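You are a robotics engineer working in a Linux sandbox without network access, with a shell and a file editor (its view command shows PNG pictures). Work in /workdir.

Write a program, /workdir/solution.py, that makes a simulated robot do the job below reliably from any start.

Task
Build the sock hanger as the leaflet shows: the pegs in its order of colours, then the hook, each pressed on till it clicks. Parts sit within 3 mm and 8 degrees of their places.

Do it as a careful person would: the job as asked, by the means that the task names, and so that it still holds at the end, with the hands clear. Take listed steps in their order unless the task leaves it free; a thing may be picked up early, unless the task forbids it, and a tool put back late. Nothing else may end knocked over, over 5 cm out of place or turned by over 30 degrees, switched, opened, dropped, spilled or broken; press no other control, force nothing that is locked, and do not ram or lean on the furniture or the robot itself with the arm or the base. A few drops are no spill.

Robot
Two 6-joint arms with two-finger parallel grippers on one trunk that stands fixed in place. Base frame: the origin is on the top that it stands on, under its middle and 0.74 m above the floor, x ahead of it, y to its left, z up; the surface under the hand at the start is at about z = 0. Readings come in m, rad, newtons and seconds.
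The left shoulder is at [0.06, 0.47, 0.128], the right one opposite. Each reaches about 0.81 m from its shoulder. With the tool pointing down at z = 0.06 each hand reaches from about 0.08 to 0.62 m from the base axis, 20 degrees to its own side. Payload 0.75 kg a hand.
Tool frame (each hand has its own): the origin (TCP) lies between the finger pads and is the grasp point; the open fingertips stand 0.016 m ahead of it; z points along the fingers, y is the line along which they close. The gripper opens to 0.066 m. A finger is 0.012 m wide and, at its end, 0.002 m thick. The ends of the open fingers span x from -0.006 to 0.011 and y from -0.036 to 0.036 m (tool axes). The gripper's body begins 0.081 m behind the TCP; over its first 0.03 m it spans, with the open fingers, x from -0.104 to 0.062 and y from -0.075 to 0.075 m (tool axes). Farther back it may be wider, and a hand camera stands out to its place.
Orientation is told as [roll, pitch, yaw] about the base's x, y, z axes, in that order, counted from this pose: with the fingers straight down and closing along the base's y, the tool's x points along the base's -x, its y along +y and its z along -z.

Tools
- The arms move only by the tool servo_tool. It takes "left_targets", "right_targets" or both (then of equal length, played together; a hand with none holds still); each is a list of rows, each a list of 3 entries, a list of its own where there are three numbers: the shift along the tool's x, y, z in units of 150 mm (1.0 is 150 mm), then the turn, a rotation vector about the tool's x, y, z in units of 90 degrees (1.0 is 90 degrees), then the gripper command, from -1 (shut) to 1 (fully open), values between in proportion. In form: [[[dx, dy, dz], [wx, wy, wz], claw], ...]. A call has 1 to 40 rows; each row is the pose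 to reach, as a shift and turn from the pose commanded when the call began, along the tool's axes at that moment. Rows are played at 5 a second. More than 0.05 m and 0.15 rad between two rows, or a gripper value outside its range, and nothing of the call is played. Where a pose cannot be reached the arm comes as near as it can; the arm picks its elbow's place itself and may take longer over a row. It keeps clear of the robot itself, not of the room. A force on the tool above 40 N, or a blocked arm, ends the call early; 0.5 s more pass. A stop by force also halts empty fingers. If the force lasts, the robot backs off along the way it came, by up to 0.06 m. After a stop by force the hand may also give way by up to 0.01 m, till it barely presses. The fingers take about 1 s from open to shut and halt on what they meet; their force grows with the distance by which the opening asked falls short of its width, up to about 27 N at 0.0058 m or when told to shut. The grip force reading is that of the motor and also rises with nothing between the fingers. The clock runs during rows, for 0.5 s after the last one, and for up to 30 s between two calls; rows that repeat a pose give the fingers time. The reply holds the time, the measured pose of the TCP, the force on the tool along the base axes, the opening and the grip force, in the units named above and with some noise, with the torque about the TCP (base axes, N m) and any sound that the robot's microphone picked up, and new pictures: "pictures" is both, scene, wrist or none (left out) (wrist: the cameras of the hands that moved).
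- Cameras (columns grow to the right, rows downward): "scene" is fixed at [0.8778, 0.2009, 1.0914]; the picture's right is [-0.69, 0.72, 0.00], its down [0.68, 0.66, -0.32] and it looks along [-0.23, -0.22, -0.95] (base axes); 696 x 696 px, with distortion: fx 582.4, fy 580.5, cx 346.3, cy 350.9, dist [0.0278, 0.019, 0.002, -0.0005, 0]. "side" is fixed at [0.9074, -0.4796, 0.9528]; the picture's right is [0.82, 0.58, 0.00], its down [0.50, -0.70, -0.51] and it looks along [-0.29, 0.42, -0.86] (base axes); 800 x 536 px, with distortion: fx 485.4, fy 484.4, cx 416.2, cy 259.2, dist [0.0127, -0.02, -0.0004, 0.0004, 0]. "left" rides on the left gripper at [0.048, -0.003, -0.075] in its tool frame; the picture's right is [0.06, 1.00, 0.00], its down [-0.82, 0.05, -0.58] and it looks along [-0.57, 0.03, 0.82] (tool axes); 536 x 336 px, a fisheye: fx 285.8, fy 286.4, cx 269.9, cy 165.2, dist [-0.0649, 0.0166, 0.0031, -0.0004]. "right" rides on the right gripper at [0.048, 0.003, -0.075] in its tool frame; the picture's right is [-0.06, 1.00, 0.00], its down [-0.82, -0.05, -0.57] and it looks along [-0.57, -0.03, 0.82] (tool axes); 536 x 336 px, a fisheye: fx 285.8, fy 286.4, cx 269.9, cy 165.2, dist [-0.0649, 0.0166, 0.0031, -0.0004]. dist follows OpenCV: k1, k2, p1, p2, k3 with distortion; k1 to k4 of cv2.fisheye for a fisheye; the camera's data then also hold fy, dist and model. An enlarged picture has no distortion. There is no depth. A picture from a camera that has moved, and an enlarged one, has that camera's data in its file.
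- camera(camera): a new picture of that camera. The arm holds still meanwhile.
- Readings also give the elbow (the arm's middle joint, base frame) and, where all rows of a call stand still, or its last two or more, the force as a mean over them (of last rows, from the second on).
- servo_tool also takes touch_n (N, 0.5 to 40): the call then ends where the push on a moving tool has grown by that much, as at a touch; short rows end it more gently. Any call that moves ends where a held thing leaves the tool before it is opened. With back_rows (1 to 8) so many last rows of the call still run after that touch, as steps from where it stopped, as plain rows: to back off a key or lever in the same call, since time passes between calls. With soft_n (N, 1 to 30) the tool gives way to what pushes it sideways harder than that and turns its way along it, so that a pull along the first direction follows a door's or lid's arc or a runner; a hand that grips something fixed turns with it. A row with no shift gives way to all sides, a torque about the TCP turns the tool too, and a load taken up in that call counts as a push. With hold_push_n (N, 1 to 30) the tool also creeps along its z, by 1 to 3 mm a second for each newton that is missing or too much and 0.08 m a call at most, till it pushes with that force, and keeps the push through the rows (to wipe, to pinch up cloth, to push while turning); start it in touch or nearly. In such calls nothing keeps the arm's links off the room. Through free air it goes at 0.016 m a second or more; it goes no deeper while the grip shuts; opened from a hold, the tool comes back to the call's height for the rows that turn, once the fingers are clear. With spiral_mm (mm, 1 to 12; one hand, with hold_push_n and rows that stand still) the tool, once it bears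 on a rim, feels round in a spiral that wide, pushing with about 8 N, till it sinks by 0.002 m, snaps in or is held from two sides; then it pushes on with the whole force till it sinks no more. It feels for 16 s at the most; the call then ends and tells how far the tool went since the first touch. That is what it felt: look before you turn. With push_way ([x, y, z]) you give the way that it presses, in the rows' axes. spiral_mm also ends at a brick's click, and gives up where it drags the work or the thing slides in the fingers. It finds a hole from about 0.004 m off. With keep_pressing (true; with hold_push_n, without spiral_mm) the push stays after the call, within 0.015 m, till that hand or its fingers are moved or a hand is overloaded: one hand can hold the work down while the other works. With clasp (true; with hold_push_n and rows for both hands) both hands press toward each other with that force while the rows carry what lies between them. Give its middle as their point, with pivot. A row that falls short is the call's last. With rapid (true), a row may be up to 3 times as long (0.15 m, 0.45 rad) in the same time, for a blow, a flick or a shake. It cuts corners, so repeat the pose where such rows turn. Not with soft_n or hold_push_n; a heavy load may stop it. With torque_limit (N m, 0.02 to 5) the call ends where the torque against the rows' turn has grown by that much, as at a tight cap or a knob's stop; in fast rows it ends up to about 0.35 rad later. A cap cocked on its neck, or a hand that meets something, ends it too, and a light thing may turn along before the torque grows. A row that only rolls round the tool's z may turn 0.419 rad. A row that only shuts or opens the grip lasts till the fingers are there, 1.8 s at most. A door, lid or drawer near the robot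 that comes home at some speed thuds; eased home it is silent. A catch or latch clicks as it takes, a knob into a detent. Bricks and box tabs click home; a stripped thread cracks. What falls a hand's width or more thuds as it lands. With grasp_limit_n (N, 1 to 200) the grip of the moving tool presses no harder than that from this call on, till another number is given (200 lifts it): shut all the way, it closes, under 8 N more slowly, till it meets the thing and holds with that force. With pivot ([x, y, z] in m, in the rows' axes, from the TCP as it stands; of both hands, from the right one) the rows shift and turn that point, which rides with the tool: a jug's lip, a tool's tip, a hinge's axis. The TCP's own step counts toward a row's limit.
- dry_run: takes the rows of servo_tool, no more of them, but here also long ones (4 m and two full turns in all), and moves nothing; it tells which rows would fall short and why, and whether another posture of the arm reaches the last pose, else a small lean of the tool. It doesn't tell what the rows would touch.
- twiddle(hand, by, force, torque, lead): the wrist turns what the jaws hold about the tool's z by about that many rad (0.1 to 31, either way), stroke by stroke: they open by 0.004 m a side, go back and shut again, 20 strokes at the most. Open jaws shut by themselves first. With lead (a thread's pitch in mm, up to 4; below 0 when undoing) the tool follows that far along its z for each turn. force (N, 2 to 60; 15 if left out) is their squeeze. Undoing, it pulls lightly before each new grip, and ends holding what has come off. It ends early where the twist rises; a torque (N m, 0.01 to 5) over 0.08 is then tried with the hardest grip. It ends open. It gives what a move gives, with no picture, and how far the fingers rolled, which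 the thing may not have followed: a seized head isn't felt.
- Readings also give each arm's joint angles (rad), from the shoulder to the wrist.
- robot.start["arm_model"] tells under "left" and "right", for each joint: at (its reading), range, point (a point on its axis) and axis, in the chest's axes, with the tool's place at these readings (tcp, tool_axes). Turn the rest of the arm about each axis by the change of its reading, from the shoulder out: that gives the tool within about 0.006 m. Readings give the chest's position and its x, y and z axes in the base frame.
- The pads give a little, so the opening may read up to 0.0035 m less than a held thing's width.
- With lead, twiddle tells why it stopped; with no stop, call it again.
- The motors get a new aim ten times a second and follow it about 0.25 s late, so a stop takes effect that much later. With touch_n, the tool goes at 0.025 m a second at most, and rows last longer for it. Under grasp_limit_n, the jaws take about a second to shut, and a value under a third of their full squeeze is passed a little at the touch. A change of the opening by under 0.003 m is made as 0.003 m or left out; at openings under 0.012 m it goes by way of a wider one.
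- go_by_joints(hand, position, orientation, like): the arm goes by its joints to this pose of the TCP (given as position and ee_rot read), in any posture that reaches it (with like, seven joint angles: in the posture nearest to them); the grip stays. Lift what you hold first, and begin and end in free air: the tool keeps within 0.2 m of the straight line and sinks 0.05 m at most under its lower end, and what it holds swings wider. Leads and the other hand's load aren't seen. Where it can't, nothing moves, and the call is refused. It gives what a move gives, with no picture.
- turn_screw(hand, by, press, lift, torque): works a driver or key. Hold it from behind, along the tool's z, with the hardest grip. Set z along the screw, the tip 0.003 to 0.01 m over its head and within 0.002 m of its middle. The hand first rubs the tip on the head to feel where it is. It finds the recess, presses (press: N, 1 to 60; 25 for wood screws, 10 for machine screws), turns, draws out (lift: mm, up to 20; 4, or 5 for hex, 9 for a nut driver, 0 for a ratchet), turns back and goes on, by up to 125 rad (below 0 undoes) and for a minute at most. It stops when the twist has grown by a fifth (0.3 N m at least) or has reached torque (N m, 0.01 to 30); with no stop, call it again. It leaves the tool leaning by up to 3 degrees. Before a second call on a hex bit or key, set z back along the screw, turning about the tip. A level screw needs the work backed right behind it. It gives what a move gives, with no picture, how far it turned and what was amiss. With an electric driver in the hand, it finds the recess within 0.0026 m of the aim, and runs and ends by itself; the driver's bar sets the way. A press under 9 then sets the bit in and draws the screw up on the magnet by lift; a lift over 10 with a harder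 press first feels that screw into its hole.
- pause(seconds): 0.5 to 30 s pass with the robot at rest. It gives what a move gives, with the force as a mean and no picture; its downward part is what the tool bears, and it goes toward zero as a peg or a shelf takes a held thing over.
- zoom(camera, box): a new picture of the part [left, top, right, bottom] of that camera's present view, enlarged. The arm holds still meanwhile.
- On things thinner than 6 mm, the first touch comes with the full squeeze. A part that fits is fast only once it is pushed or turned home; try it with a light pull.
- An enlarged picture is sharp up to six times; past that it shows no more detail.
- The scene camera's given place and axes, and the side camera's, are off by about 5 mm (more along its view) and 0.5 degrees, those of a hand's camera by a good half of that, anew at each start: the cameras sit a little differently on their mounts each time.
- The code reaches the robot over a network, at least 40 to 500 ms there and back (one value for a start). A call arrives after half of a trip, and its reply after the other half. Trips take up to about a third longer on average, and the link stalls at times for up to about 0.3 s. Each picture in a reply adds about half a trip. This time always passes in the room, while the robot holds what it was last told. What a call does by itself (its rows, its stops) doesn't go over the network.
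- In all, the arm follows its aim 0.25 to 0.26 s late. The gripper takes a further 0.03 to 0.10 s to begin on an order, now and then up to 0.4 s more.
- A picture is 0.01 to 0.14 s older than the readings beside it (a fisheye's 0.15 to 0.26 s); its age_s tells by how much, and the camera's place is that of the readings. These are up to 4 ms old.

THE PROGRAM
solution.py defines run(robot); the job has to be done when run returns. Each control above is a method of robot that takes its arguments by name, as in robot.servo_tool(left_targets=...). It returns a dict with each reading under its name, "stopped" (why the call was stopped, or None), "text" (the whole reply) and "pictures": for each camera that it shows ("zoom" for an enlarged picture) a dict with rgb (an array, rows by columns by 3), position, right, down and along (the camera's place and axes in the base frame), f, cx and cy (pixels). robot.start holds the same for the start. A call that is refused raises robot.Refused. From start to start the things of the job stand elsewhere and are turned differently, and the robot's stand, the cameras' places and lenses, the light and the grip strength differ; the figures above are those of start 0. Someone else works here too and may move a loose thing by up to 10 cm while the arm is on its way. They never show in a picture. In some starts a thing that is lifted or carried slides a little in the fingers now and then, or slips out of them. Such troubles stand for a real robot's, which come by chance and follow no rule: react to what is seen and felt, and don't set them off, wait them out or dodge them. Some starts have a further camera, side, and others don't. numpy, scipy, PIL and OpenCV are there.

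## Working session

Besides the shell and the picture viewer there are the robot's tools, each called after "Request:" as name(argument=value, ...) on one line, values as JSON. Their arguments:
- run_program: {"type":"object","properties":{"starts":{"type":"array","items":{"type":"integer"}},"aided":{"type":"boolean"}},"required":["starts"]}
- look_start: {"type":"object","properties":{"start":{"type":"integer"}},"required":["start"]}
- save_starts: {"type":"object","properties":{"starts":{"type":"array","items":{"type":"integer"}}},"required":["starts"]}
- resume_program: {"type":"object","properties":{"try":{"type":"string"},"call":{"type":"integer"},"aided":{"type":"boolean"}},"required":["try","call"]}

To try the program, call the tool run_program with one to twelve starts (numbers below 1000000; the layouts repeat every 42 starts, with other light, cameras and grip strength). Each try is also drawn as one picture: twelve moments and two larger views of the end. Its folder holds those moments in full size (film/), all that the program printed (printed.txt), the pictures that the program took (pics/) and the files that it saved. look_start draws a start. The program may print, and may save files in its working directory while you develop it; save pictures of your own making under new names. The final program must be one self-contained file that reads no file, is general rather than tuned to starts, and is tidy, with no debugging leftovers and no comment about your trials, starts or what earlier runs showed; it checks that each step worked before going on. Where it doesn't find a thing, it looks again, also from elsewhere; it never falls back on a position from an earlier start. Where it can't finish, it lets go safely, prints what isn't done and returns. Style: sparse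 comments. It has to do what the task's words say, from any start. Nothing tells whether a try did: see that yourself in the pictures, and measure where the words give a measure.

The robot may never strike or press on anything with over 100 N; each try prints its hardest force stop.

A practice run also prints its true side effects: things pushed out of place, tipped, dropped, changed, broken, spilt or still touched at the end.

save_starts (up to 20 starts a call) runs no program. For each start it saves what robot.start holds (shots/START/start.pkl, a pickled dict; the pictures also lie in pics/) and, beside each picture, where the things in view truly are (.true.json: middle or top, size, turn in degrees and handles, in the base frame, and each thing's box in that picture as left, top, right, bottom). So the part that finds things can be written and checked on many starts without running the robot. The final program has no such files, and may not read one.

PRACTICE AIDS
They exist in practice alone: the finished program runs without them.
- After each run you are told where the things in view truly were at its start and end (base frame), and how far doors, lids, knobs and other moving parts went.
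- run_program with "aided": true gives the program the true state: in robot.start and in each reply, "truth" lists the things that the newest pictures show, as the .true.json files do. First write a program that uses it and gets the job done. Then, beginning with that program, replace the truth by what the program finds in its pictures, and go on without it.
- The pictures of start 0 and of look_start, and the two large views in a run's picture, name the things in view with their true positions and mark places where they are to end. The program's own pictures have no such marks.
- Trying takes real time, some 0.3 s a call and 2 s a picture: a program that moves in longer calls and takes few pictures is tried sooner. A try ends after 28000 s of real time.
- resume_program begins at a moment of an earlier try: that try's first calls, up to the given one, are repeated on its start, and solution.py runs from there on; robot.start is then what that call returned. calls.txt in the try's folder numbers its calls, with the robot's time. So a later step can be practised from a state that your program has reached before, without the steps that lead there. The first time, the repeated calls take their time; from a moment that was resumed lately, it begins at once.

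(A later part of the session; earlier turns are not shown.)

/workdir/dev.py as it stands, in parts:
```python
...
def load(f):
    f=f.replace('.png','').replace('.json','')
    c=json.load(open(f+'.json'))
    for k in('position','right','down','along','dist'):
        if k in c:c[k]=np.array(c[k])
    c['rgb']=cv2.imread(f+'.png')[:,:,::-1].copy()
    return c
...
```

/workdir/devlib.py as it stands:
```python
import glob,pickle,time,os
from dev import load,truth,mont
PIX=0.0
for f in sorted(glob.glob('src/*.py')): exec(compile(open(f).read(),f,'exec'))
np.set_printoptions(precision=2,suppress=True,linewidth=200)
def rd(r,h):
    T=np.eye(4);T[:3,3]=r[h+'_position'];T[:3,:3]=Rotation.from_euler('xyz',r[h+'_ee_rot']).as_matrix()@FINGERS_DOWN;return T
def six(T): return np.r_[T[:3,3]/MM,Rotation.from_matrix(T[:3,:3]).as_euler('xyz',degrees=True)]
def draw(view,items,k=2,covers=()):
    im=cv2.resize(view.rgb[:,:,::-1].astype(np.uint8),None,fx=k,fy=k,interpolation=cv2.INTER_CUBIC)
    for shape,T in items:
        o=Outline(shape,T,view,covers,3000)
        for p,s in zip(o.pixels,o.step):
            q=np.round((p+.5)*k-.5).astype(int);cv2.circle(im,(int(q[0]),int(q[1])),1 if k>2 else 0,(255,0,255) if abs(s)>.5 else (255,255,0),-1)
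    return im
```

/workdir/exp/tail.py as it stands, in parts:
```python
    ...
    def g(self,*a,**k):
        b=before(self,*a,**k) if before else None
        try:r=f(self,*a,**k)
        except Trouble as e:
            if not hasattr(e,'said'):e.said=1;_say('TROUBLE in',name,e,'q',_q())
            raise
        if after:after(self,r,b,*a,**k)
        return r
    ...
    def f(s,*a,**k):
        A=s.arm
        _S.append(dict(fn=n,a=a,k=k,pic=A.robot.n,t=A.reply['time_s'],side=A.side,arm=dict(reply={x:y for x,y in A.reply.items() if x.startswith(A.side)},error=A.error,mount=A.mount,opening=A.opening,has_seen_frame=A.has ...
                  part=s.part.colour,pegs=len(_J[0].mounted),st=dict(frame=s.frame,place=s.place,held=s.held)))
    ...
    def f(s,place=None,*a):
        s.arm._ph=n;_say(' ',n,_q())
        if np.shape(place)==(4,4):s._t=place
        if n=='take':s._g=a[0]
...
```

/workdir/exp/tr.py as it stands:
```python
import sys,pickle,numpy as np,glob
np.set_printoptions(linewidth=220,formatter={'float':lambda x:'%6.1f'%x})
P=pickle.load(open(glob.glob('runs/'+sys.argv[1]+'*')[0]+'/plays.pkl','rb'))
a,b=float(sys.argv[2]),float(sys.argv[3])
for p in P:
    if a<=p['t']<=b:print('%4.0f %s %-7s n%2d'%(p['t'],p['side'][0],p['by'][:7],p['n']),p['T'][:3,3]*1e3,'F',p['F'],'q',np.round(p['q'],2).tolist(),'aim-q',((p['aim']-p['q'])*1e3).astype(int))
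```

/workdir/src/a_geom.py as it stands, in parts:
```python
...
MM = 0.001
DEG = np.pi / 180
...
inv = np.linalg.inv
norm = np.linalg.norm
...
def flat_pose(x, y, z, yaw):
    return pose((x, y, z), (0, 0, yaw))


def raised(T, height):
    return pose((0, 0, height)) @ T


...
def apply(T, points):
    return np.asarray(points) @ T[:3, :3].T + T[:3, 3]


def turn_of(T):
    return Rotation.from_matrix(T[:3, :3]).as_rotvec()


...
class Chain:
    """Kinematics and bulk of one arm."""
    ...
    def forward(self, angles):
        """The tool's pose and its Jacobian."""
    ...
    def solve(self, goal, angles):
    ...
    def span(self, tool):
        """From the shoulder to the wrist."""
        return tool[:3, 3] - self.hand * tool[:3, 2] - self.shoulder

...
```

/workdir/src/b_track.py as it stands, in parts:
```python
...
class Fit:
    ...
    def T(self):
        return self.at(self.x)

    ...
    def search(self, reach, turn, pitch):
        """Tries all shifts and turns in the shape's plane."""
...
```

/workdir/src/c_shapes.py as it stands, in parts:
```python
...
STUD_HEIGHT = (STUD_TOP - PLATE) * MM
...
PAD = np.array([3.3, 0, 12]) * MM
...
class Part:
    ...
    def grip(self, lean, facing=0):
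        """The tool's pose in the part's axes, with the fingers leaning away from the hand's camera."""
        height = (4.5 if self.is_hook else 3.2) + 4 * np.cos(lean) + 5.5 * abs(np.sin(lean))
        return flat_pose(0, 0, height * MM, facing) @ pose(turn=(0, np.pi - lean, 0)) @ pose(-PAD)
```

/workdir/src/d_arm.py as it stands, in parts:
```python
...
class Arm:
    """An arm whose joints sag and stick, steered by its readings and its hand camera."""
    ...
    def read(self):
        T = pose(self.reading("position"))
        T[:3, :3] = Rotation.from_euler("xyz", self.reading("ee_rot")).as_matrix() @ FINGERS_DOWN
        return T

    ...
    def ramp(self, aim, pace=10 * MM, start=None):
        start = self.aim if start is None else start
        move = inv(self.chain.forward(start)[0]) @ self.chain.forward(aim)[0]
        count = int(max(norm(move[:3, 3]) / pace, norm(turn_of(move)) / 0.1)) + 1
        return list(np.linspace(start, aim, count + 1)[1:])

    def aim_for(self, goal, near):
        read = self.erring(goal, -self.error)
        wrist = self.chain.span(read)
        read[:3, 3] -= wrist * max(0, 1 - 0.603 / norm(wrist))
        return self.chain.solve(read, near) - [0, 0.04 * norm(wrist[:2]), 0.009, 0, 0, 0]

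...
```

View /workdir/v/p.png

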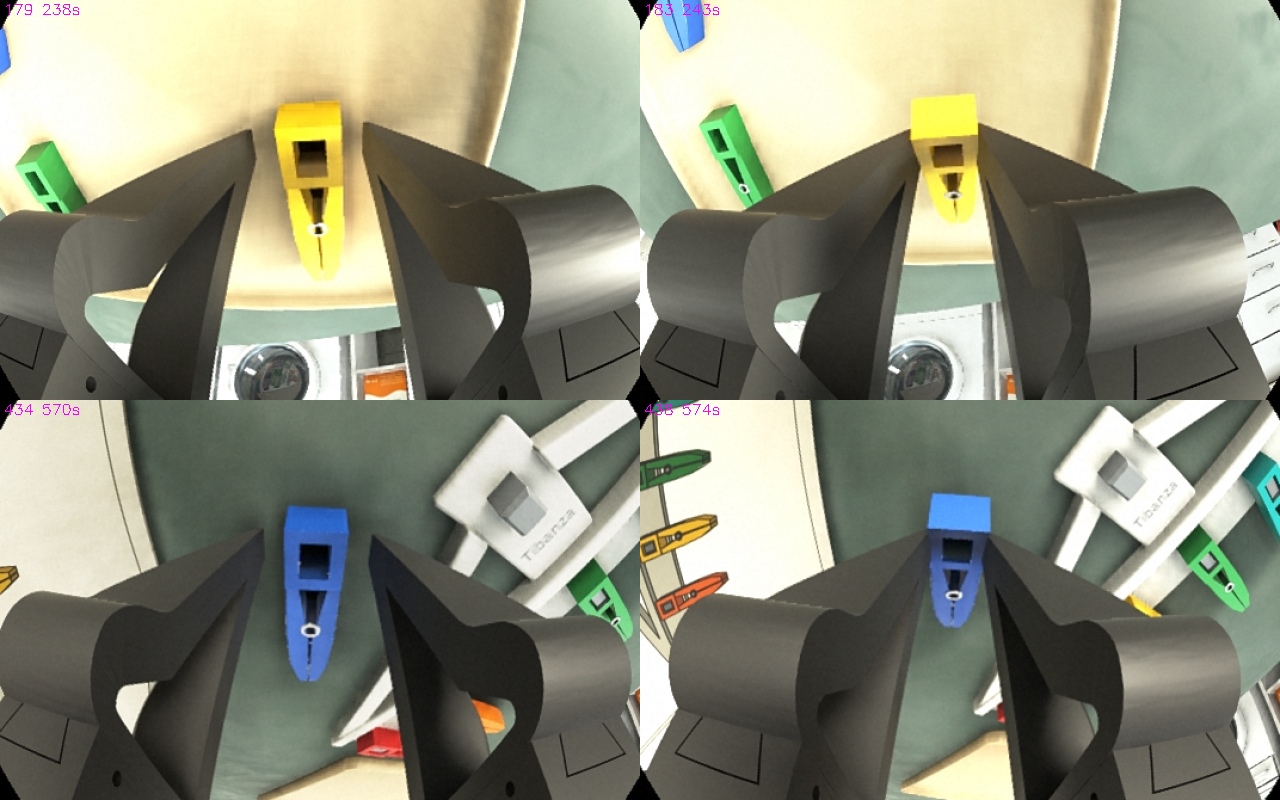

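```bash
cd /workdir && cat > exp/sm.py <<'E'
import sys,glob,re
import numpy as np
for d in sorted(sum((glob.glob('runs/'+a+'*') for a in sys.argv[1:]),[])):
    L=open(d+'/log.txt').read().split('\n');o=[];cur=None;seats=[];
    nums=lambda s:[float(x) for x in re.findall(r'-?\d+\.?\d*',s)]
    for l in L:
        if l.startswith('PLAN'):
            w=l.split()
            if w[1]=='slide':v=nums(l);cur=dict(n='S%d,%d'%(v[3]-v[0],v[4]-v[1]))
            else:cur=dict(n=w[1][:2]+('R' if 'right' in l else 'L')+re.search(r'lean (\S+)',l)[1]+('>' if 'relay' in l else '')+('(%s)'%w[-1] if int(w[-1][1:])<14 else ''))
            cur.update(l=0,f=0,x='',F=0);o.append(cur)
        elif l.startswith('   loose'):cur['l']+=1
        elif l.startswith('   frame'):
            cur['f']+=1;h=nums(l.split('held')[1])[:3]
            cur['h']=' slid%d/%d'%(np.hypot(*h[:2]),h[2]) if abs(h[2])>6 or np.hypot(*h[:2])>4 else ''
        elif l.startswith('   bear'):cur['F']=max(cur['F'],nums(l.split('F[')[1])[2])
        elif l.startswith('   seat'):seats.append(nums(l.split('[')[1])[:3]+nums(l)[-1:])
        elif l.startswith('TROUBLE') and cur:cur['x']+=' !'+l.split()[2]
        elif 'leant' in l and cur:cur['x']+=' LEANT'
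        elif l.startswith('   end') and '>' in cur['n']:cur['x']+=' z%d'%nums(l)[2]
    s=np.abs(seats) if seats else np.zeros((1,4))
    print(d[5:],'seat max %.1f %.1f %.1f q%d'%(*s.max(0)[:3],s[:,3].min()),' | '.join('%s %d/%d'%(c['n'],c['l'],c['f'])+(' %dN'%c['F'] if c['F'] else '')+c.get('h','')+c['x'] for c in o))
E
python3 exp/sm.py 011 | cut -c1-520; grep -E "PLAN slide|^survey" runs/011_start48/log.txt | cut -c1-80 | sed 's/survey.*frame//' | cut -d')' -f1-2 | tr '\n' ';' | sed 's/ [0-9][0-9] [0-9][0-9] [0-9][0-9];/;/g'
```

```text
011_start46 seat max 0.3 0.2 0.5 q66 reR10 4/5 17N | S10,-20 6/0 | orL-20> 5/1 z-1 | orR10 5/4 16N | S-10,60 5/0 | yeR0> 4/1 z0 | yeL30 4/4 13N | grR-10> 5/1 z0 | grL25 6/6 16N | teL10 4/25 19N | blR-10> 4/1 z0 | blL25 9/5 22N | puL10 4/6 24N slid0/11 | hoL10 4/4 23N
011_start48 seat max 0.4 0.2 0.6 q61 reR10 4/5 23N | orL-10> 1/0 !sight_loose | orL-10> 4/1 z0 | orR25 5/4 19N | yeR15 4/4 13N | S-10,-30 9/0 | grR25 5/5 16N | S40,40 4/0 | teL25 5/5 17N | blR-20> 4/1 z0 | blL35 4/5 14N | puL10 4/4 17N | S-30,-40 4/0 | hoL0>(m13) 4/1 z0 | hoR25 8/4 21N
011_start60 seat max 0.2 0.3 2.6 q73 reR10 4/8 18N slid3/12 | orL-10> 5/1 slid0/6 z0 | orR25 4/4 19N slid3/9 | yeR15 4/4 17N | S0,-10 5/0 | grR25 4/4 14N | S-20,60 4/0 | teL30 4/5 15N | S0,-20 4/0 | blR30> 4/0 !sight_frame z17 | blL0 4/9 15N !confirm !confirm !confirm !confirm !confirm !confirm !confirm !confirm !confirm !confirm !confirm !confirm !confirm !confirm !confirm !confirm !confirm !confirm !confirm !confirm !confirm !confirm !confirm !confirm !confirm !confirm !confirm !confirm !confirm !confirm !confirm
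011_start61 seat max 0.5 0.4 0.6 q55 reR10 4/5 15N | orL10> 1/0 !sight_loose | orL10> 4/1 slid4/0 z0 | orR35 4/5 10N | yeR10 4/22 21N | S-10,-20 6/0 | grR10 4/4 11N | S10,60 7/0 | teL10 8/6 12N slid5/0 | blR0> 4/1 z0 | blL35 7/5 25N | puL10 5/4 17N slid5/0 | S0,-60 5/0 | hoL20>(m13) 5/1 z0 | hoR-5(m12) 5/10 24N
011_start71 seat max 0.3 0.6 0.5 q65 reR10 4/5 19N | orL-10> 4/1 z0 | orR20 4/5 20N | S0,-30 3/0 | yeR10 4/0 !pick_up | yeR10 4/5 19N | grR0> 4/1 z0 | grL20 5/4 11N | teL15 4/9 13N | blR-10> 5/1 z2 | blL10 5/0 !play | blL10 6/5 21N | puL10 4/17 21N | hoL10 4/4 16N
011_start80 seat max 0.1 0.9 2.7 q46 reR10 4/4 16N | orL0> 4/1 z0 | orR25 8/6 20N | yeR10 4/8 15N | grR25 4/5 21N | S0,30 6/0 | teL10 4/5 21N | blR30> 4/1 z0 | blL5 4/7 26N | puL10 4/4 16N | S0,-40 3/0 | hoL10> 4/1 z-2 | hoR30 4/6 23N
 (490 13 -12); (490 13 -12); (491 14 -12); (491 14 -12); (491 14 -12); (491 14 -12); (490 14 -12); (490 14 -12); (489 13 -12); (489 13 -12);PLAN slide (489 13 -12) (479 -17 -12; (479 -18 -13); (479 -18 -13); (479 -18 -13);PLAN slide (479 -18 -13) (519 22 -13; (521 24 -12); (520 23 -13); (521 23 -12); (521 23 -12); (520 25 -12); (520 25 -12); (519 25 -12); (519 25 -12);PLAN slide (519 25 -12) (489 -15 -12; (489 -16 -13); (489 -16 -13); (481 -28 -3); (481 -28 -3);
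```

```bash
cd /workdir && sec(){ awk -v pat="$2" '$0~pat{c++} c>='${3:-1}' && /^survey/{exit} c>='${3:-1}'' runs/$1/log.txt; }; sec 011_start46 "PLAN teal" | grep -E "frame \[" | sed 's/held \[[^]]*\]//' | cut -c9-140; echo; sec 011_start61 "PLAN yellow" | grep -E "frame \[" | sed 's/held \[[^]]*\]//' | cut -c9-140| head -14; echo; sec 011_start48 "PLAN hook right" | tail -14 | sed 's/held \[[^]]*\]//' | cut -c1-140; grep seat runs/011_start80/log.txt | tail -8
```

```text
 [  0.0   3.1  42.8   0.8   0.0   0.7] corr [ -2.1   1.4   2.2]  67 73 74/348 54/134 60/230 54/162 38/22 t460 F[ -5.6   3.8   0.1] w
 [  3.7  -1.9  23.8  -0.3  -0.5  -0.3] corr [  0.4  -0.1   0.0]  73 70/243 t464 F[  1.5  -0.4   0.6] w15.6 
 [ -2.9   0.2  17.6   0.2   1.5  -0.0] corr [ -0.3   0.3   0.0]  74 69/217 t465 F[  2.1  -1.9   0.3] w15.6 
 [  1.8  -0.1  16.9  -0.1  -0.1   0.2] corr [  0.4  -0.2   0.1]  72 70/216 t467 F[  2.3  -1.4   0.9] w15.6 
 [ -1.7   0.5  13.0  -0.2   1.0   0.0] corr [ -0.1   0.1   0.3]  73 69/190 t469 F[  2.0  -1.7   1.3] w15.6 
 [ -1.0   1.8  14.1   0.3   0.9  -0.0] corr [ -0.2  -0.2  -0.2]  73 68/190 t471 F[ -2.4   2.5  -0.9] w15.6 
 [  1.3   0.4  15.9   0.2  -0.1   0.0] corr [  0.2   0.0   0.0]  73 71/219 t473 F[ -2.8   1.6  -0.1] w15.6 
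 [ -0.2   0.8  15.8   0.4   0.3   0.0] corr [ -0.1   0.3  -0.1]  72 70/202 t474 F[ -0.5  -0.2   0.6] w15.6 
 [  2.4  -2.0  12.3  -0.4  -0.5  -0.1] corr [  0.0  -0.5  -0.2]  73 69/193 t476 F[  1.0  -0.3   0.9] w15.6 
 [ -2.0   1.4  11.8   0.3   1.0   0.0] corr [ -0.4   0.2   0.2]  73 68/175 t478 F[ -4.6   4.1  -0.3] w15.6 
 [ -0.8   0.6  14.9   0.5   0.6   0.1] corr [  0.1  -0.3  -0.1]  71 68/189 t480 F[ -3.6   3.0  -1.1] w15.6 
 [  2.2  -1.8  11.2  -0.4  -0.8  -0.0] corr [  0.7   0.3   0.3]  73 70/190 t482 F[  1.3  -1.6   5.6] w15.6 
 [ -1.9   1.7  11.8   0.4   0.9  -0.2] corr [ -1.1   0.3  -0.1]  73 69/180 t484 F[ -3.8   3.7  -1.0] w15.6 
 [  0.1  -0.8  17.0   0.2   0.3   0.2] corr [ -0.1   0.0   0.2]  72 71/220 t486 F[ -3.9   2.5   1.7] w15.6 
 [  1.4  -0.5  10.8   0.0  -0.3  -0.1] corr [  0.1  -0.0  -0.4]  72 49/126 49/127 49/129 49/124 49/125 39/43 49/129 49/128 39/39 34/
 [ -1.3   0.3  13.2   0.5   1.1  -0.4] corr [ -1.1  -0.3   0.5]  73 67/177 t491 F[ -3.3   2.4  -0.8] w15.6 
 [  2.5  -2.1  19.1  -0.3  -0.8  -0.1] corr [  0.2  -0.2   0.0]  72 70/218 t493 F[  3.7  -1.9  -0.6] w15.6 
 [  1.5   0.4  17.0   0.0  -0.7   0.5] corr [  0.1   0.2  -0.2]  71 71/224 t494 F[  5.3  -3.6  -0.5] w15.6 
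 [ -1.3  -0.1  13.8  -0.2   0.2  -0.1] corr [ -0.2   0.0   0.2]  71 68/185 t496 F[  6.6  -4.2  -1.0] w15.6 
 [ -2.9   0.9  14.0   0.0   0.5  -0.1] corr [ -0.2  -0.0  -0.0]  71 69/184 t498 F[ -0.5   0.7  -1.2] w15.6 
 [  2.6  -0.3  16.7  -0.3  -1.4   0.0] corr [  0.3  -0.4   0.1]  71 70/211 t500 F[  1.4  -1.7  -1.1] w15.6 
 [ -2.0   0.7  15.2   0.3   0.5  -0.0] corr [ -0.3   0.5   0.1]  71 68/193 t502 F[ -4.2   4.2   0.2] w15.6 
 [  0.4  -1.0  14.8   0.0   0.1  -0.0] corr [ -0.1  -0.2  -0.2]  71 70/201 t504 F[ -4.4   3.9   0.1] w15.6 
 [  0.4   0.0   9.6  -0.2  -0.3   0.3] corr [  1.8   1.1  -0.3]  75 66/160 t506 F[  0.2  -0.3   3.0] w15.6 
 [  0.3  -0.0   8.2  -0.2  -0.7   0.2] corr [  0.6  -0.3  -0.1]  71 67/153 t508 F[ -2.3   2.4   6.3] w15.6 

 [ -3.7   0.8  44.5   0.5   0.9   1.0] corr [  1.2   1.5  -0.0]  74 60 61/228 52/150 54/171 50/123 37/14 t219 F[ -4.0  -5.6  -1.3] w
 [  1.3   2.0  23.4   0.5   0.3   0.7] corr [ -0.1   0.1  -0.4]  75 63/211 t223 F[  1.5   0.9   1.1] w15.6 
 [  1.4  -0.6  15.8  -0.2   0.4  -0.5] corr [  0.1  -0.3   0.7]  75 63/166 t225 F[  0.0   0.5   0.9] w15.6 
 [  0.1  -1.8  13.8  -0.4   0.8  -0.4] corr [ -0.0   0.0  -0.3]  75 62/154 t227 F[  0.8   0.6   1.5] w15.6 
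 [ -1.3  -2.2  12.7  -0.9   0.8   0.0] corr [ -0.1  -0.1   0.2]  74 62/146 t229 F[ -4.1  -4.0  -0.2] w15.6 
 [  1.2   2.4  16.1   0.4  -0.3   0.1] corr [  0.1   0.5  -0.3]  75 63/171 t231 F[  4.9   5.6  -1.0] w15.6 
 [ -0.5  -1.0  15.7  -0.5   0.3   0.1] corr [ -0.3  -0.2   0.5]  75 61/152 t234 F[  4.6   4.1  -0.8] w15.6 
 [  0.4   1.1  15.6   0.1  -0.1  -0.2] corr [  0.2  -0.1  -0.4]  75 60/151 t236 F[  5.9   5.5  -1.0] w15.6 
 [ -1.8  -1.7  15.5  -0.8   0.8   0.3] corr [ -0.4   0.2   0.4]  76 62/155 t238 F[  0.4   0.8  -0.6] w15.6 
 [  1.3   0.7  16.5  -0.1  -0.3  -0.0] corr [  0.2   0.1   0.1]  75 60/152 t240 F[  2.0   1.0  -1.2] w15.6 
 [  0.3   0.3  15.2  -0.2  -0.1  -0.0] corr [  0.2  -0.3  -0.3]  75 62/155 t242 F[  5.1   3.8  -0.1] w15.6 
 [  1.0   1.1  11.5   0.1  -0.5  -0.4] corr [ -0.3  -0.0   0.2]  74 61/143 t245 F[  4.1   3.9  -0.2] w15.6 
 [ -1.7  -1.2  13.7  -0.5   0.3   0.2] corr [ -0.1   0.2  -0.4]  75 62/147 t247 F[ -0.9   0.5  -2.0] w15.6 
 [  1.5   1.8  16.0   0.2  -0.7  -0.0] corr [  0.1   0.1   0.6]  73 58/147 t249 F[  2.6   2.7  -1.3] w15.6 

   loose [  1.5  -0.4   0.6] moved [ -0.4  -0.5  -1.1   0.3  -0.1   0.1] 73 t638 F[  1.0   2.0   2.1] w37.6 
  thread 79
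   frame [ -2.3   1.5  43.5   0.7   0.2   1.2] corr [ -0.6   1.0  -0.1]  73 77 78/365 31/-21 37/33 37/37 31/-15 t647 F[ -3.6  -7.0  -0.3] w2
   frame [  0.9   1.5  23.3   0.2  -0.4  -0.0] corr [  0.2   0.0   0.5]  77 78/285 t650 F[ -0.6  -0.8   0.9] w21.6 
   frame [ -0.1  -0.0  15.2   0.2  -0.3  -0.1] corr [  0.1  -0.1  -0.1]  77 77/235 t652 F[  1.3   1.6   0.1] w21.6 
   frame [  0.3  -0.4   5.0  -0.5  -0.1  -0.5] corr [ -0.9   1.8   0.8]  76 70/182 t654 F[ -3.3  -5.7  -0.1] w21.6 
  press 
   bear 5 dz-3.6 t656 F[ -1.3  -2.4   3.6] w21.6 
   bear 5 dz-0.2 t658 F[ -0.3   1.1   8.6] w21.6 
   bear 5 dz-0.2 t660 F[  1.1   3.1  15.8] w21.6 
   bear 5 dz-0.1 t662 F[ -1.9  -1.8  18.3] w21.6 
  TEXT servo_tool heard: snap
   bear 5 dz-0.9 t663 F[ -0.7  -1.5  21.6] w21.8 snap
   end [  0.3   0.1   0.1  -0.5   0.3  -0.6] t666 F[  0.4  -0.7   0.8] w21.8 snap
   seat red peg on its stud [ -0.0   0.0   1.6] 81
   seat orange peg on its stud [ -0.0   0.0  -0.8] 79
   seat yellow peg on its stud [ -0.0   0.2   0.3] 86
   seat green peg on its stud [  0.0   0.0  -0.1] 80
   seat teal peg on its stud [ -0.0  -0.1   0.1] 80
   seat blue peg on its stud [  0.0  -0.2   0.5] 76
   seat purple peg on its stud [  0.0  -0.4  -1.0] 67
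   seat hook on its stud [  0.1  -0.0  -0.5] 60
```

```bash
cd /workdir && python3 exp/tr.py 011_start48 662 680; cat > exp/pl2.py <<'E'
import sys,pickle,numpy as np,glob
np.set_printoptions(linewidth=220,formatter={'float':lambda x:'%6.2f'%x})
for d in sorted(sum((glob.glob('runs/'+a+'*') for a in sys.argv[1:]),[])):
    P=[p for p in pickle.load(open(d+'/plays.pkl','rb')) if p['by']=='nudge' and p['phase'] in('take','thread') and p['F'][2]<3 and p['F0'][2]<3 and p['n']<=3]
    for side in('left','right'):
        o=[]
        for j in range(6):
            R=[p for p in P if p['side']==side]
            s=np.array([p['step'][j] for p in R])*1e3;c=np.array([(p['aim']-p['aim0'])[j] for p in R])*1e3;g=np.array([(p['q']-p['q0'])[j] for p in R])*1e3
            rev=abs(c-s)>.5*abs(c-s).max();same=(abs(c-s)<.1)&(abs(s)>.5)
            e=(g-s)*np.sign(s)
            o.append('r%4.1f s%4.1f ±%3.1f'%(e[rev].mean(),e[same].mean(),(g-s).std()))
        print(d[5:],side[0],len(R),' | '.join(o))
E
python3 exp/pl2.py 011
```

```text
 663 r bear_do n 4 [ 427.7   -1.8   24.6] F [  -0.7   -1.5   21.6] q [1.04, 0.88, 0.9, -0.44, 1.28, 1.35] aim-q [-2 37 21 24  5 -5]
 666 r ease    n10 [ 427.7   -1.7   24.7] F [   0.4   -0.7    0.8] q [1.04, 0.88, 0.9, -0.44, 1.28, 1.35] aim-q [  0 -22  -5   0  -2   0]
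 672 r set_fin n 1 [ 428.0   -1.3   24.8] F [   1.5    3.7    1.6] q [1.04, 0.88, 0.91, -0.44, 1.27, 1.35] aim-q [  0 -20  -9   2   1  -3]
 674 r travel  n 3 [ 426.2   -4.7   49.1] F [   0.1   -1.0   -3.5] q [1.04, 0.87, 0.85, -0.43, 1.37, 1.31] aim-q [  0 -42 -20   0   1  -3]
 678 r travel  n17 [ 367.9 -598.0  160.6] F [  -3.1    1.3   -1.8] q [-0.39, -0.07, 1.87, -0.0, 1.36, -0.4] aim-q [ -2   0 -20  -2   4  -2]
011_start46 l 53 r-2.9 s-1.0 ±1.4 | r 4.9 s-0.8 ±4.0 | r-6.7 s 0.1 ±6.8 | r-0.4 s 1.1 ±4.3 | r 0.8 s 0.8 ±5.3 | r-0.5 s 1.5 ±4.3
011_start46 r 17 r 1.2 s 1.2 ±1.2 | r 2.6 s 0.5 ±5.1 | r-6.4 s 0.8 ±6.7 | r 0.1 s 0.9 ±2.0 | r-2.2 s 1.2 ±6.8 | r 0.3 s 0.8 ±2.1
011_start48 l 14 r-0.2 s-0.3 ±1.0 | r 0.4 s 0.3 ±2.0 | r-1.9 s-2.1 ±4.2 | r-2.6 s-0.1 ±4.1 | r 6.5 s 0.1 ±5.5 | r 5.2 s-3.5 ±7.4
011_start48 r 34 r-0.1 s-0.4 ±1.2 | r-3.7 s-1.0 ±3.2 | r-0.1 s 2.3 ±6.2 | r-1.6 s 2.4 ±3.2 | r 3.7 s 1.1 ±6.0 | r 1.8 s 1.0 ±3.9
011_start60 l 14 r 0.6 s 0.3 ±1.8 | r-2.0 s-3.2 ±3.2 | r-4.3 s 1.2 ±4.2 | r-1.2 s 1.2 ±2.8 | r 1.3 s 1.9 ±4.2 | r 4.0 s 3.1 ±4.9
011_start60 r 24 r-3.1 s-1.3 ±2.2 | r-0.3 s 0.1 ±4.0 | r 1.2 s-0.4 ±7.5 | r-0.5 s 0.5 ±3.1 | r 4.9 s 0.5 ±6.7 | r 3.6 s-0.2 ±4.8
011_start61 l 14 r 0.0 s-1.2 ±1.4 | r-4.5 s-0.7 ±4.4 | r-7.5 s-1.7 ±4.6 | r-2.3 s-0.9 ±3.7 | r 4.2 s-0.2 ±4.8 | r-0.2 s-1.8 ±4.0
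011_start61 r 55 r 0.3 s-1.7 ±1.4 | r-0.3 s 0.2 ±2.9 | r-4.0 s-1.2 ±7.8 | r 1.0 s-0.3 ±3.4 | r 0.6 s-0.3 ±6.8 | r 0.6 s 0.6 ±3.7
011_start71 l 43 r-4.2 s-1.1 ±1.1 | r 2.1 s 0.2 ±2.7 | r-6.3 s 0.5 ±8.0 | r 0.3 s 0.5 ±3.1 | r-0.4 s 0.2 ±5.4 | r 0.0 s 1.8 ±4.0
011_start71 r 15 r-4.6 s-0.3 ±1.6 | r 1.1 s 1.3 ±3.8 | r-11.0 s-1.1 ±7.6 | r-1.2 s-0.7 ±2.3 | r 1.5 s-2.2 ±6.5 | r 3.3 s-0.0 ±3.8
011_start80 l 16 r-2.4 s-1.0 ±1.5 | r16.9 s-0.0 ±6.4 | r-7.3 s-1.7 ±12.2 | r-2.3 s-1.0 ±2.8 | r 0.1 s-2.1 ±8.1 | r 0.7 s 1.1 ±3.8
011_start80 r 35 r-3.2 s 0.2 ±1.4 | r 0.4 s 1.0 ±4.4 | r 1.2 s 1.5 ±10.0 | r 0.4 s 0.3 ±4.1 | r 4.3 s 0.5 ±7.9 | r 3.6 s 1.6 ±5.4
```

```bash
cd /workdir && cat > exp/pl3.py <<'E'
from devlib import *
import sys
ims=[]
for d in sys.argv[1:]:
    d,side=d.split(':');d=glob.glob('runs/'+d)[0]
    S=pickle.load(open(d+'/sights.pkl','rb'))[1];C=Chain(S,side)
    P=[p for p in pickle.load(open(d+'/plays.pkl','rb')) if p['side']==side and p['by']=='nudge' and p['phase'] in('take','thread') and p['F'][2]<3]
    tau=np.array([-C.forward(p['q'])[1].T@np.r_[p['F'],p['M']] for p in P]);e=np.array([p['aim']-p['q'] for p in P]);g=np.array([p['q']-p['q0'] for p in P])
    row=[]
    for j in (0,1,2,4):
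        im=np.full((250,300,3),255,np.uint8);cv2.line(im,(150,0),(150,250),(200,200,200));cv2.line(im,(0,125),(300,125),(200,200,200))
        sc=100/np.abs(tau[:,j]).max()
        for t,x,m in zip(tau[:,j],e[:,j],g[:,j]):
            cv2.circle(im,(int(150+x*3000),int(125-t*sc)),3,(0,0,255) if m>.0015 else (255,0,0) if m<-.0015 else (0,160,0),-1)
        cv2.putText(im,'j%d max %.2f Nm'%(j,100/sc),(3,14),0,.45,(0,0,0));row.append(im)
    ims.append(np.hstack(row))
cv2.imwrite('v/slack.png',np.vstack(ims))
E
./py exp/pl3.py 011_start46:left 011_start61:right 011_start71:left
```

```text
(no output)
```

View /workdir/v/slack.png

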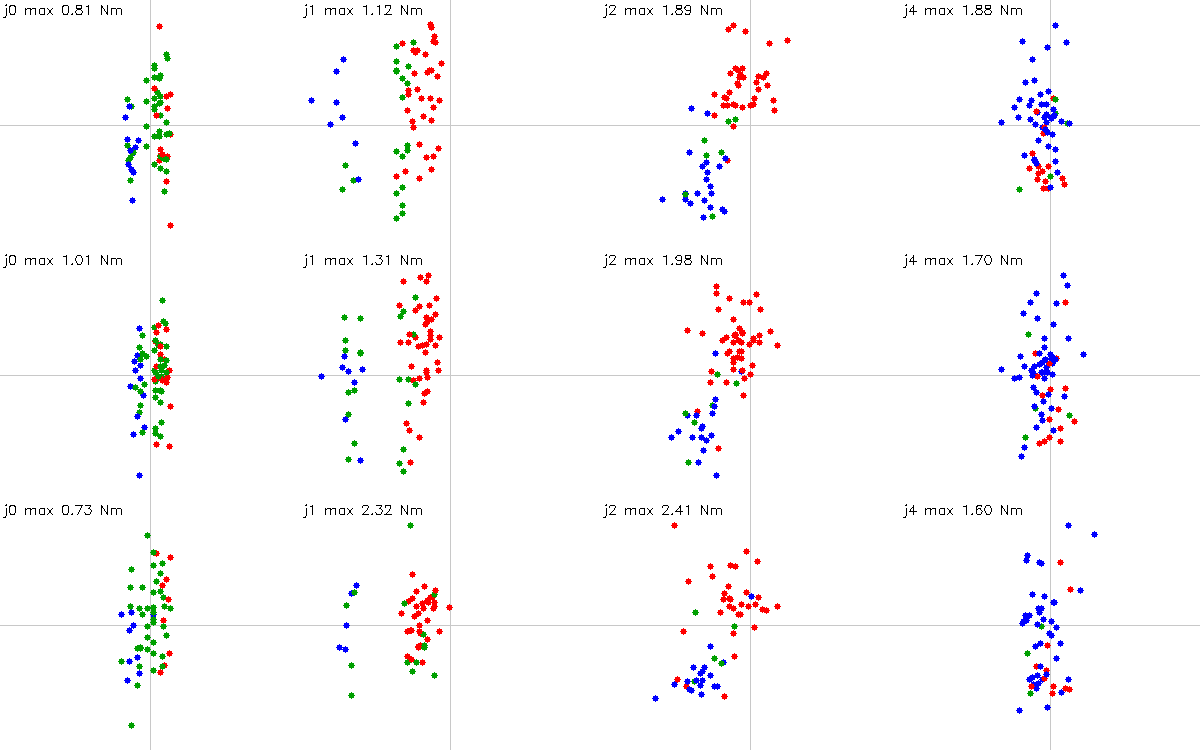

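```bash
cd /workdir && cat > exp/pl4.py <<'E'
from devlib import *
import sys
np.set_printoptions(formatter={'float':lambda x:'%5.1f'%x})
A=[];B=[];X=[]
for d in sorted(sum((glob.glob('runs/'+a+'*') for a in sys.argv[1:]),[])):
  S=pickle.load(open(d+'/sights.pkl','rb'))[1]
  for side in('left','right'):
    C=Chain(S,side);P=[p for p in pickle.load(open(d+'/plays.pkl','rb')) if p['side']==side]
    ok=np.array([p['by']=='nudge' and p['F'][2]<3 for p in P])
    e=np.array([p['aim']-p['q']+[0,.04*norm(C.span(p['T'])[:2]),.009,0,0,0] for p in P])*1e3;g=np.array([p['q']-p['q0'] for p in P])*1e3
    up=[e[ok&(g[:,j]>2),j].mean() for j in range(6)];dn=[e[ok&(g[:,j]<-2),j].mean() for j in range(6)]
    up,dn=np.array(up),np.array(dn)
    r=e-np.where(g>0,up,dn);r[abs(g)<=2]=np.nan;r[~ok]=np.nan
    print(d[5:],side[0],'bias',(up+dn)/2,'play',(up-dn)/2,'sd',np.nanstd(r,0))
    A.append(r[1:]);B.append(r[:-1])
A,B=np.vstack(A),np.vstack(B)
print('lag1',10*np.nanmean(A*B,0)/np.nanvar(A,0))
print(10*np.array([[np.nanmean(A[:,i]*A[:,j])/np.nanstd(A[:,i])/np.nanstd(A[:,j]) for j in range(6)] for i in range(6)]))
E
./py exp/pl4.py 011 2>/dev/null
```

```text
011_start46 l bias [ -0.8  -1.7  -0.1  -0.2  -2.1  -0.2] play [  5.4  13.6   7.1   1.2   0.6   4.5] sd [  1.5   3.6   5.6   3.0   4.3   3.6]
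011_start46 r bias [  0.2   0.2  -4.2   0.2   1.0   0.6] play [  4.6  13.4   7.9   1.6   0.9   3.5] sd [  1.5   3.5   5.4   2.1   5.8   2.7]
011_start48 l bias [ -0.3  -3.9   0.4  -0.8  -3.8   0.9] play [  4.8  12.9   6.7   2.6  -1.1   4.1] sd [  1.4   4.5   3.9   3.6   3.9   5.4]
011_start48 r bias [ -0.1   2.4  -1.8  -1.2  -0.4   0.7] play [  4.9   8.8   6.1   2.7   1.5   3.8] sd [  1.8   3.6   5.1   3.7   4.2   4.1]
011_start60 l bias [  0.2   nan   1.8  -0.9  -1.2   1.9] play [  3.7   nan   6.0   1.6   1.7   2.6] sd [  1.5   3.0   3.8   3.1   3.4   3.7]
011_start60 r bias [  0.7  -0.7  -0.9  -0.9  -1.2  -0.5] play [  6.0  11.8   4.4   1.6  -0.6   4.2] sd [  3.9   3.6   5.5   3.2   4.4   4.0]
011_start61 l bias [  0.3  -2.0   1.7  -1.5   0.3   1.7] play [  4.7  12.4   6.8   2.3   4.4   4.6] sd [  1.9   2.8   4.0   4.5   3.4   3.9]
011_start61 r bias [ -0.3  -0.4  -1.4  -1.3  -0.8  -0.2] play [  4.2  11.6   5.9   1.6   1.9   5.4] sd [  1.9   2.7   5.7   3.4   4.5   3.2]
011_start71 l bias [ -0.2  -0.2  -2.4   0.5  -0.5   0.2] play [  5.1  11.6   4.7   0.9   1.3   4.1] sd [  2.3   2.9   7.6   2.3   5.2   2.9]
011_start71 r bias [ -0.5  -0.1  -2.2  -0.5  -0.4  -0.6] play [  5.0  12.3   7.9   2.3   0.5   3.1] sd [  1.7   3.0   5.5   2.5   4.8   2.4]
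011_start80 l bias [  0.3  -0.1   1.1  -0.7   nan   0.8] play [  5.0  10.9   5.8   1.8   nan   4.7] sd [  1.6   3.6   7.0   2.1   5.3   2.5]
011_start80 r bias [ -1.1   3.5  -2.7  -0.3  -0.9  -1.5] play [  5.3   8.0   3.6   1.4   0.2   3.4] sd [  1.6   4.8   9.0   3.9   5.9   4.0]
lag1 [  3.0   1.5   2.1   3.1   1.4   1.7]
[[ 10.0   0.6  -0.7  -2.2   0.8   1.1]
 [  0.6  10.0  -6.3  -0.4   5.3   0.8]
 [ -0.7  -6.3  10.0  -0.6  -7.6   0.9]
 [ -2.2  -0.4  -0.6  10.0  -0.3  -4.6]
 [  0.8   5.3  -7.6  -0.3  10.0  -0.1]
 [  1.1   0.8   0.9  -4.6  -0.1  10.0]]
```

```bash
cd /workdir; grep -n "def nudge" -A22 src/d_arm.py | head -3; cat > exp/simn.py <<'E'
from devlib import *
S=pickle.load(open('shots/4/start.pkl','rb'))
class Rb: start=S
rng=np.random.default_rng(1)
TP=np.array([5,12,6,2,1,4])*1e-3
class Sim(Arm):
    def setup(s,T):
        s.q=s.chain.solve(T,np.array([.8,.8,1,0,1.2,.8]));s.aim=s.aim_for(T,s.q);s.slack=np.zeros(6);s.n=np.zeros(6);s.bias=np.zeros(6)
        s.tp=TP*rng.normal(1,.15,6);s.tb=rng.normal(0,1,6)*[.5,2,2,.7,1.2,1]*1e-3
    angles=property(lambda s:np.round(s.q,3) if hasattr(s,'q') else np.zeros(6))
    read=property(lambda s:s.chain.forward(s.q)[0] if hasattr(s,'q') else np.eye(4))
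    def sag(s,T): return -np.array([0,.04*norm(s.chain.span(T)[:2]),.009,0,0,0])
    def play(s,aims,rest=2):
        for aim in [*aims,*[aims[-1]]*rest]:
            s.slack,s.aim=np.clip(s.slack+aim-s.aim,-s.PLAY,s.PLAY),aim
            s.n=.7*s.n+.71*rng.normal(0,1,6)*[.0007,.0007,.0007,.003,.003,.003]
            T,J=s.chain.forward(aim);a=aim+np.linalg.solve(J,s.n)-s.sag(T)-s.tb
            s.q=np.clip(s.q,a-s.tp,a+s.tp)
def absolute(gain,opts,soft):
    def nudge(self,goal):
        T=self.T;pad=apply(T,PAD);jacobian=self.chain.forward(self.angles)[1]
        jacobian[:3]+=np.cross(jacobian[3:].T,pad-T[:3,3]).T
        tolerance=np.array([0.2*MM,0.2*MM,0.4*MM,0.8*DEG,0.8*DEG,0.5*DEG])
        error=np.r_[apply(goal,PAD)-pad,turn_of(goal@inv(T))]/tolerance;jacobian/=tolerance[:,None];options=[]
        for free in itertools.product((0,1),(0,1)) if opts else [(1,1)]:
            active=jacobian*[*free,1,1,1,1];step=np.linalg.solve(active.T@active+np.eye(6)/0.06**2,active.T@error)
            options.append((norm(active@step-error)**2+.3*sum(free),step))
        step=min(options,key=lambda o:o[0])[1]
        rest=self.angles+self.sag(T);self.bias+=gain*(self.aim-self.slack-rest-self.bias)
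        slack=TP*np.clip(step/soft,-1,1);start=rest+self.bias+slack
        self.play(self.ramp(start+step,6*MM,start));self.slack=slack
    return nudge
g=Part('red').grip(10*DEG);held=inv(g)
for name,f,thr in[('old',Arm.nudge,1),('abs.3 opt',absolute(.3,1,.001),1),('abs.3',absolute(.3,0,.001),1),('abs.2 soft',absolute(.2,0,.003),1),('abs.2 soft opt',absolute(.2,1,.003),1),('abs.2 soft 1.6',absolute(.2,0,.003),1.6)]:
    N=[];touch=0
    for k in range(60):
        A=Sim(Rb,'right');seat=flat_pose(.48,-.04,.004,0)
        if name!='old':A.PLAY=TP
        A.setup(raised(seat,.045)@g);A.play([A.aim])
        for n in range(30):
            x,y,z=(inv(seat)@A.T@held)[:3,3];off=max(abs(x),abs(y))
            if z<.0115 and off>.0015:z=.0124;touch+=1
            if z<.0112:break
            h=STUD_HEIGHT+9*MM if off>3*MM or z>30*MM else STUD_HEIGHT+3*MM if off>thr*MM or z>STUD_HEIGHT+6*MM else z-7*MM
            f(A,raised(seat,h)@g)
        N.append(n)
    print(name,'span %.3f'%norm(A.chain.span(A.T)),'mean %.1f max %d touches %.2f'%(np.mean(N),max(N),touch/60),flush=True)
E
./py exp/simn.py
```

```text
152:    def nudge(self, goal):
153-        """A short, exact move. The sticky big joints stay put where the wrist can make up for them."""
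154-        T = self.T
old span 0.587 mean 7.0 max 26 touches 0.68
abs.3 opt span 0.586 mean 5.2 max 17 touches 0.60
abs.3 span 0.589 mean 5.7 max 22 touches 0.47
abs.2 soft span 0.588 mean 5.2 max 19 touches 0.40
abs.2 soft opt span 0.587 mean 5.9 max 22 touches 0.65
abs.2 soft 1.6 span 0.589 mean 3.8 max 12 touches 0.28
```

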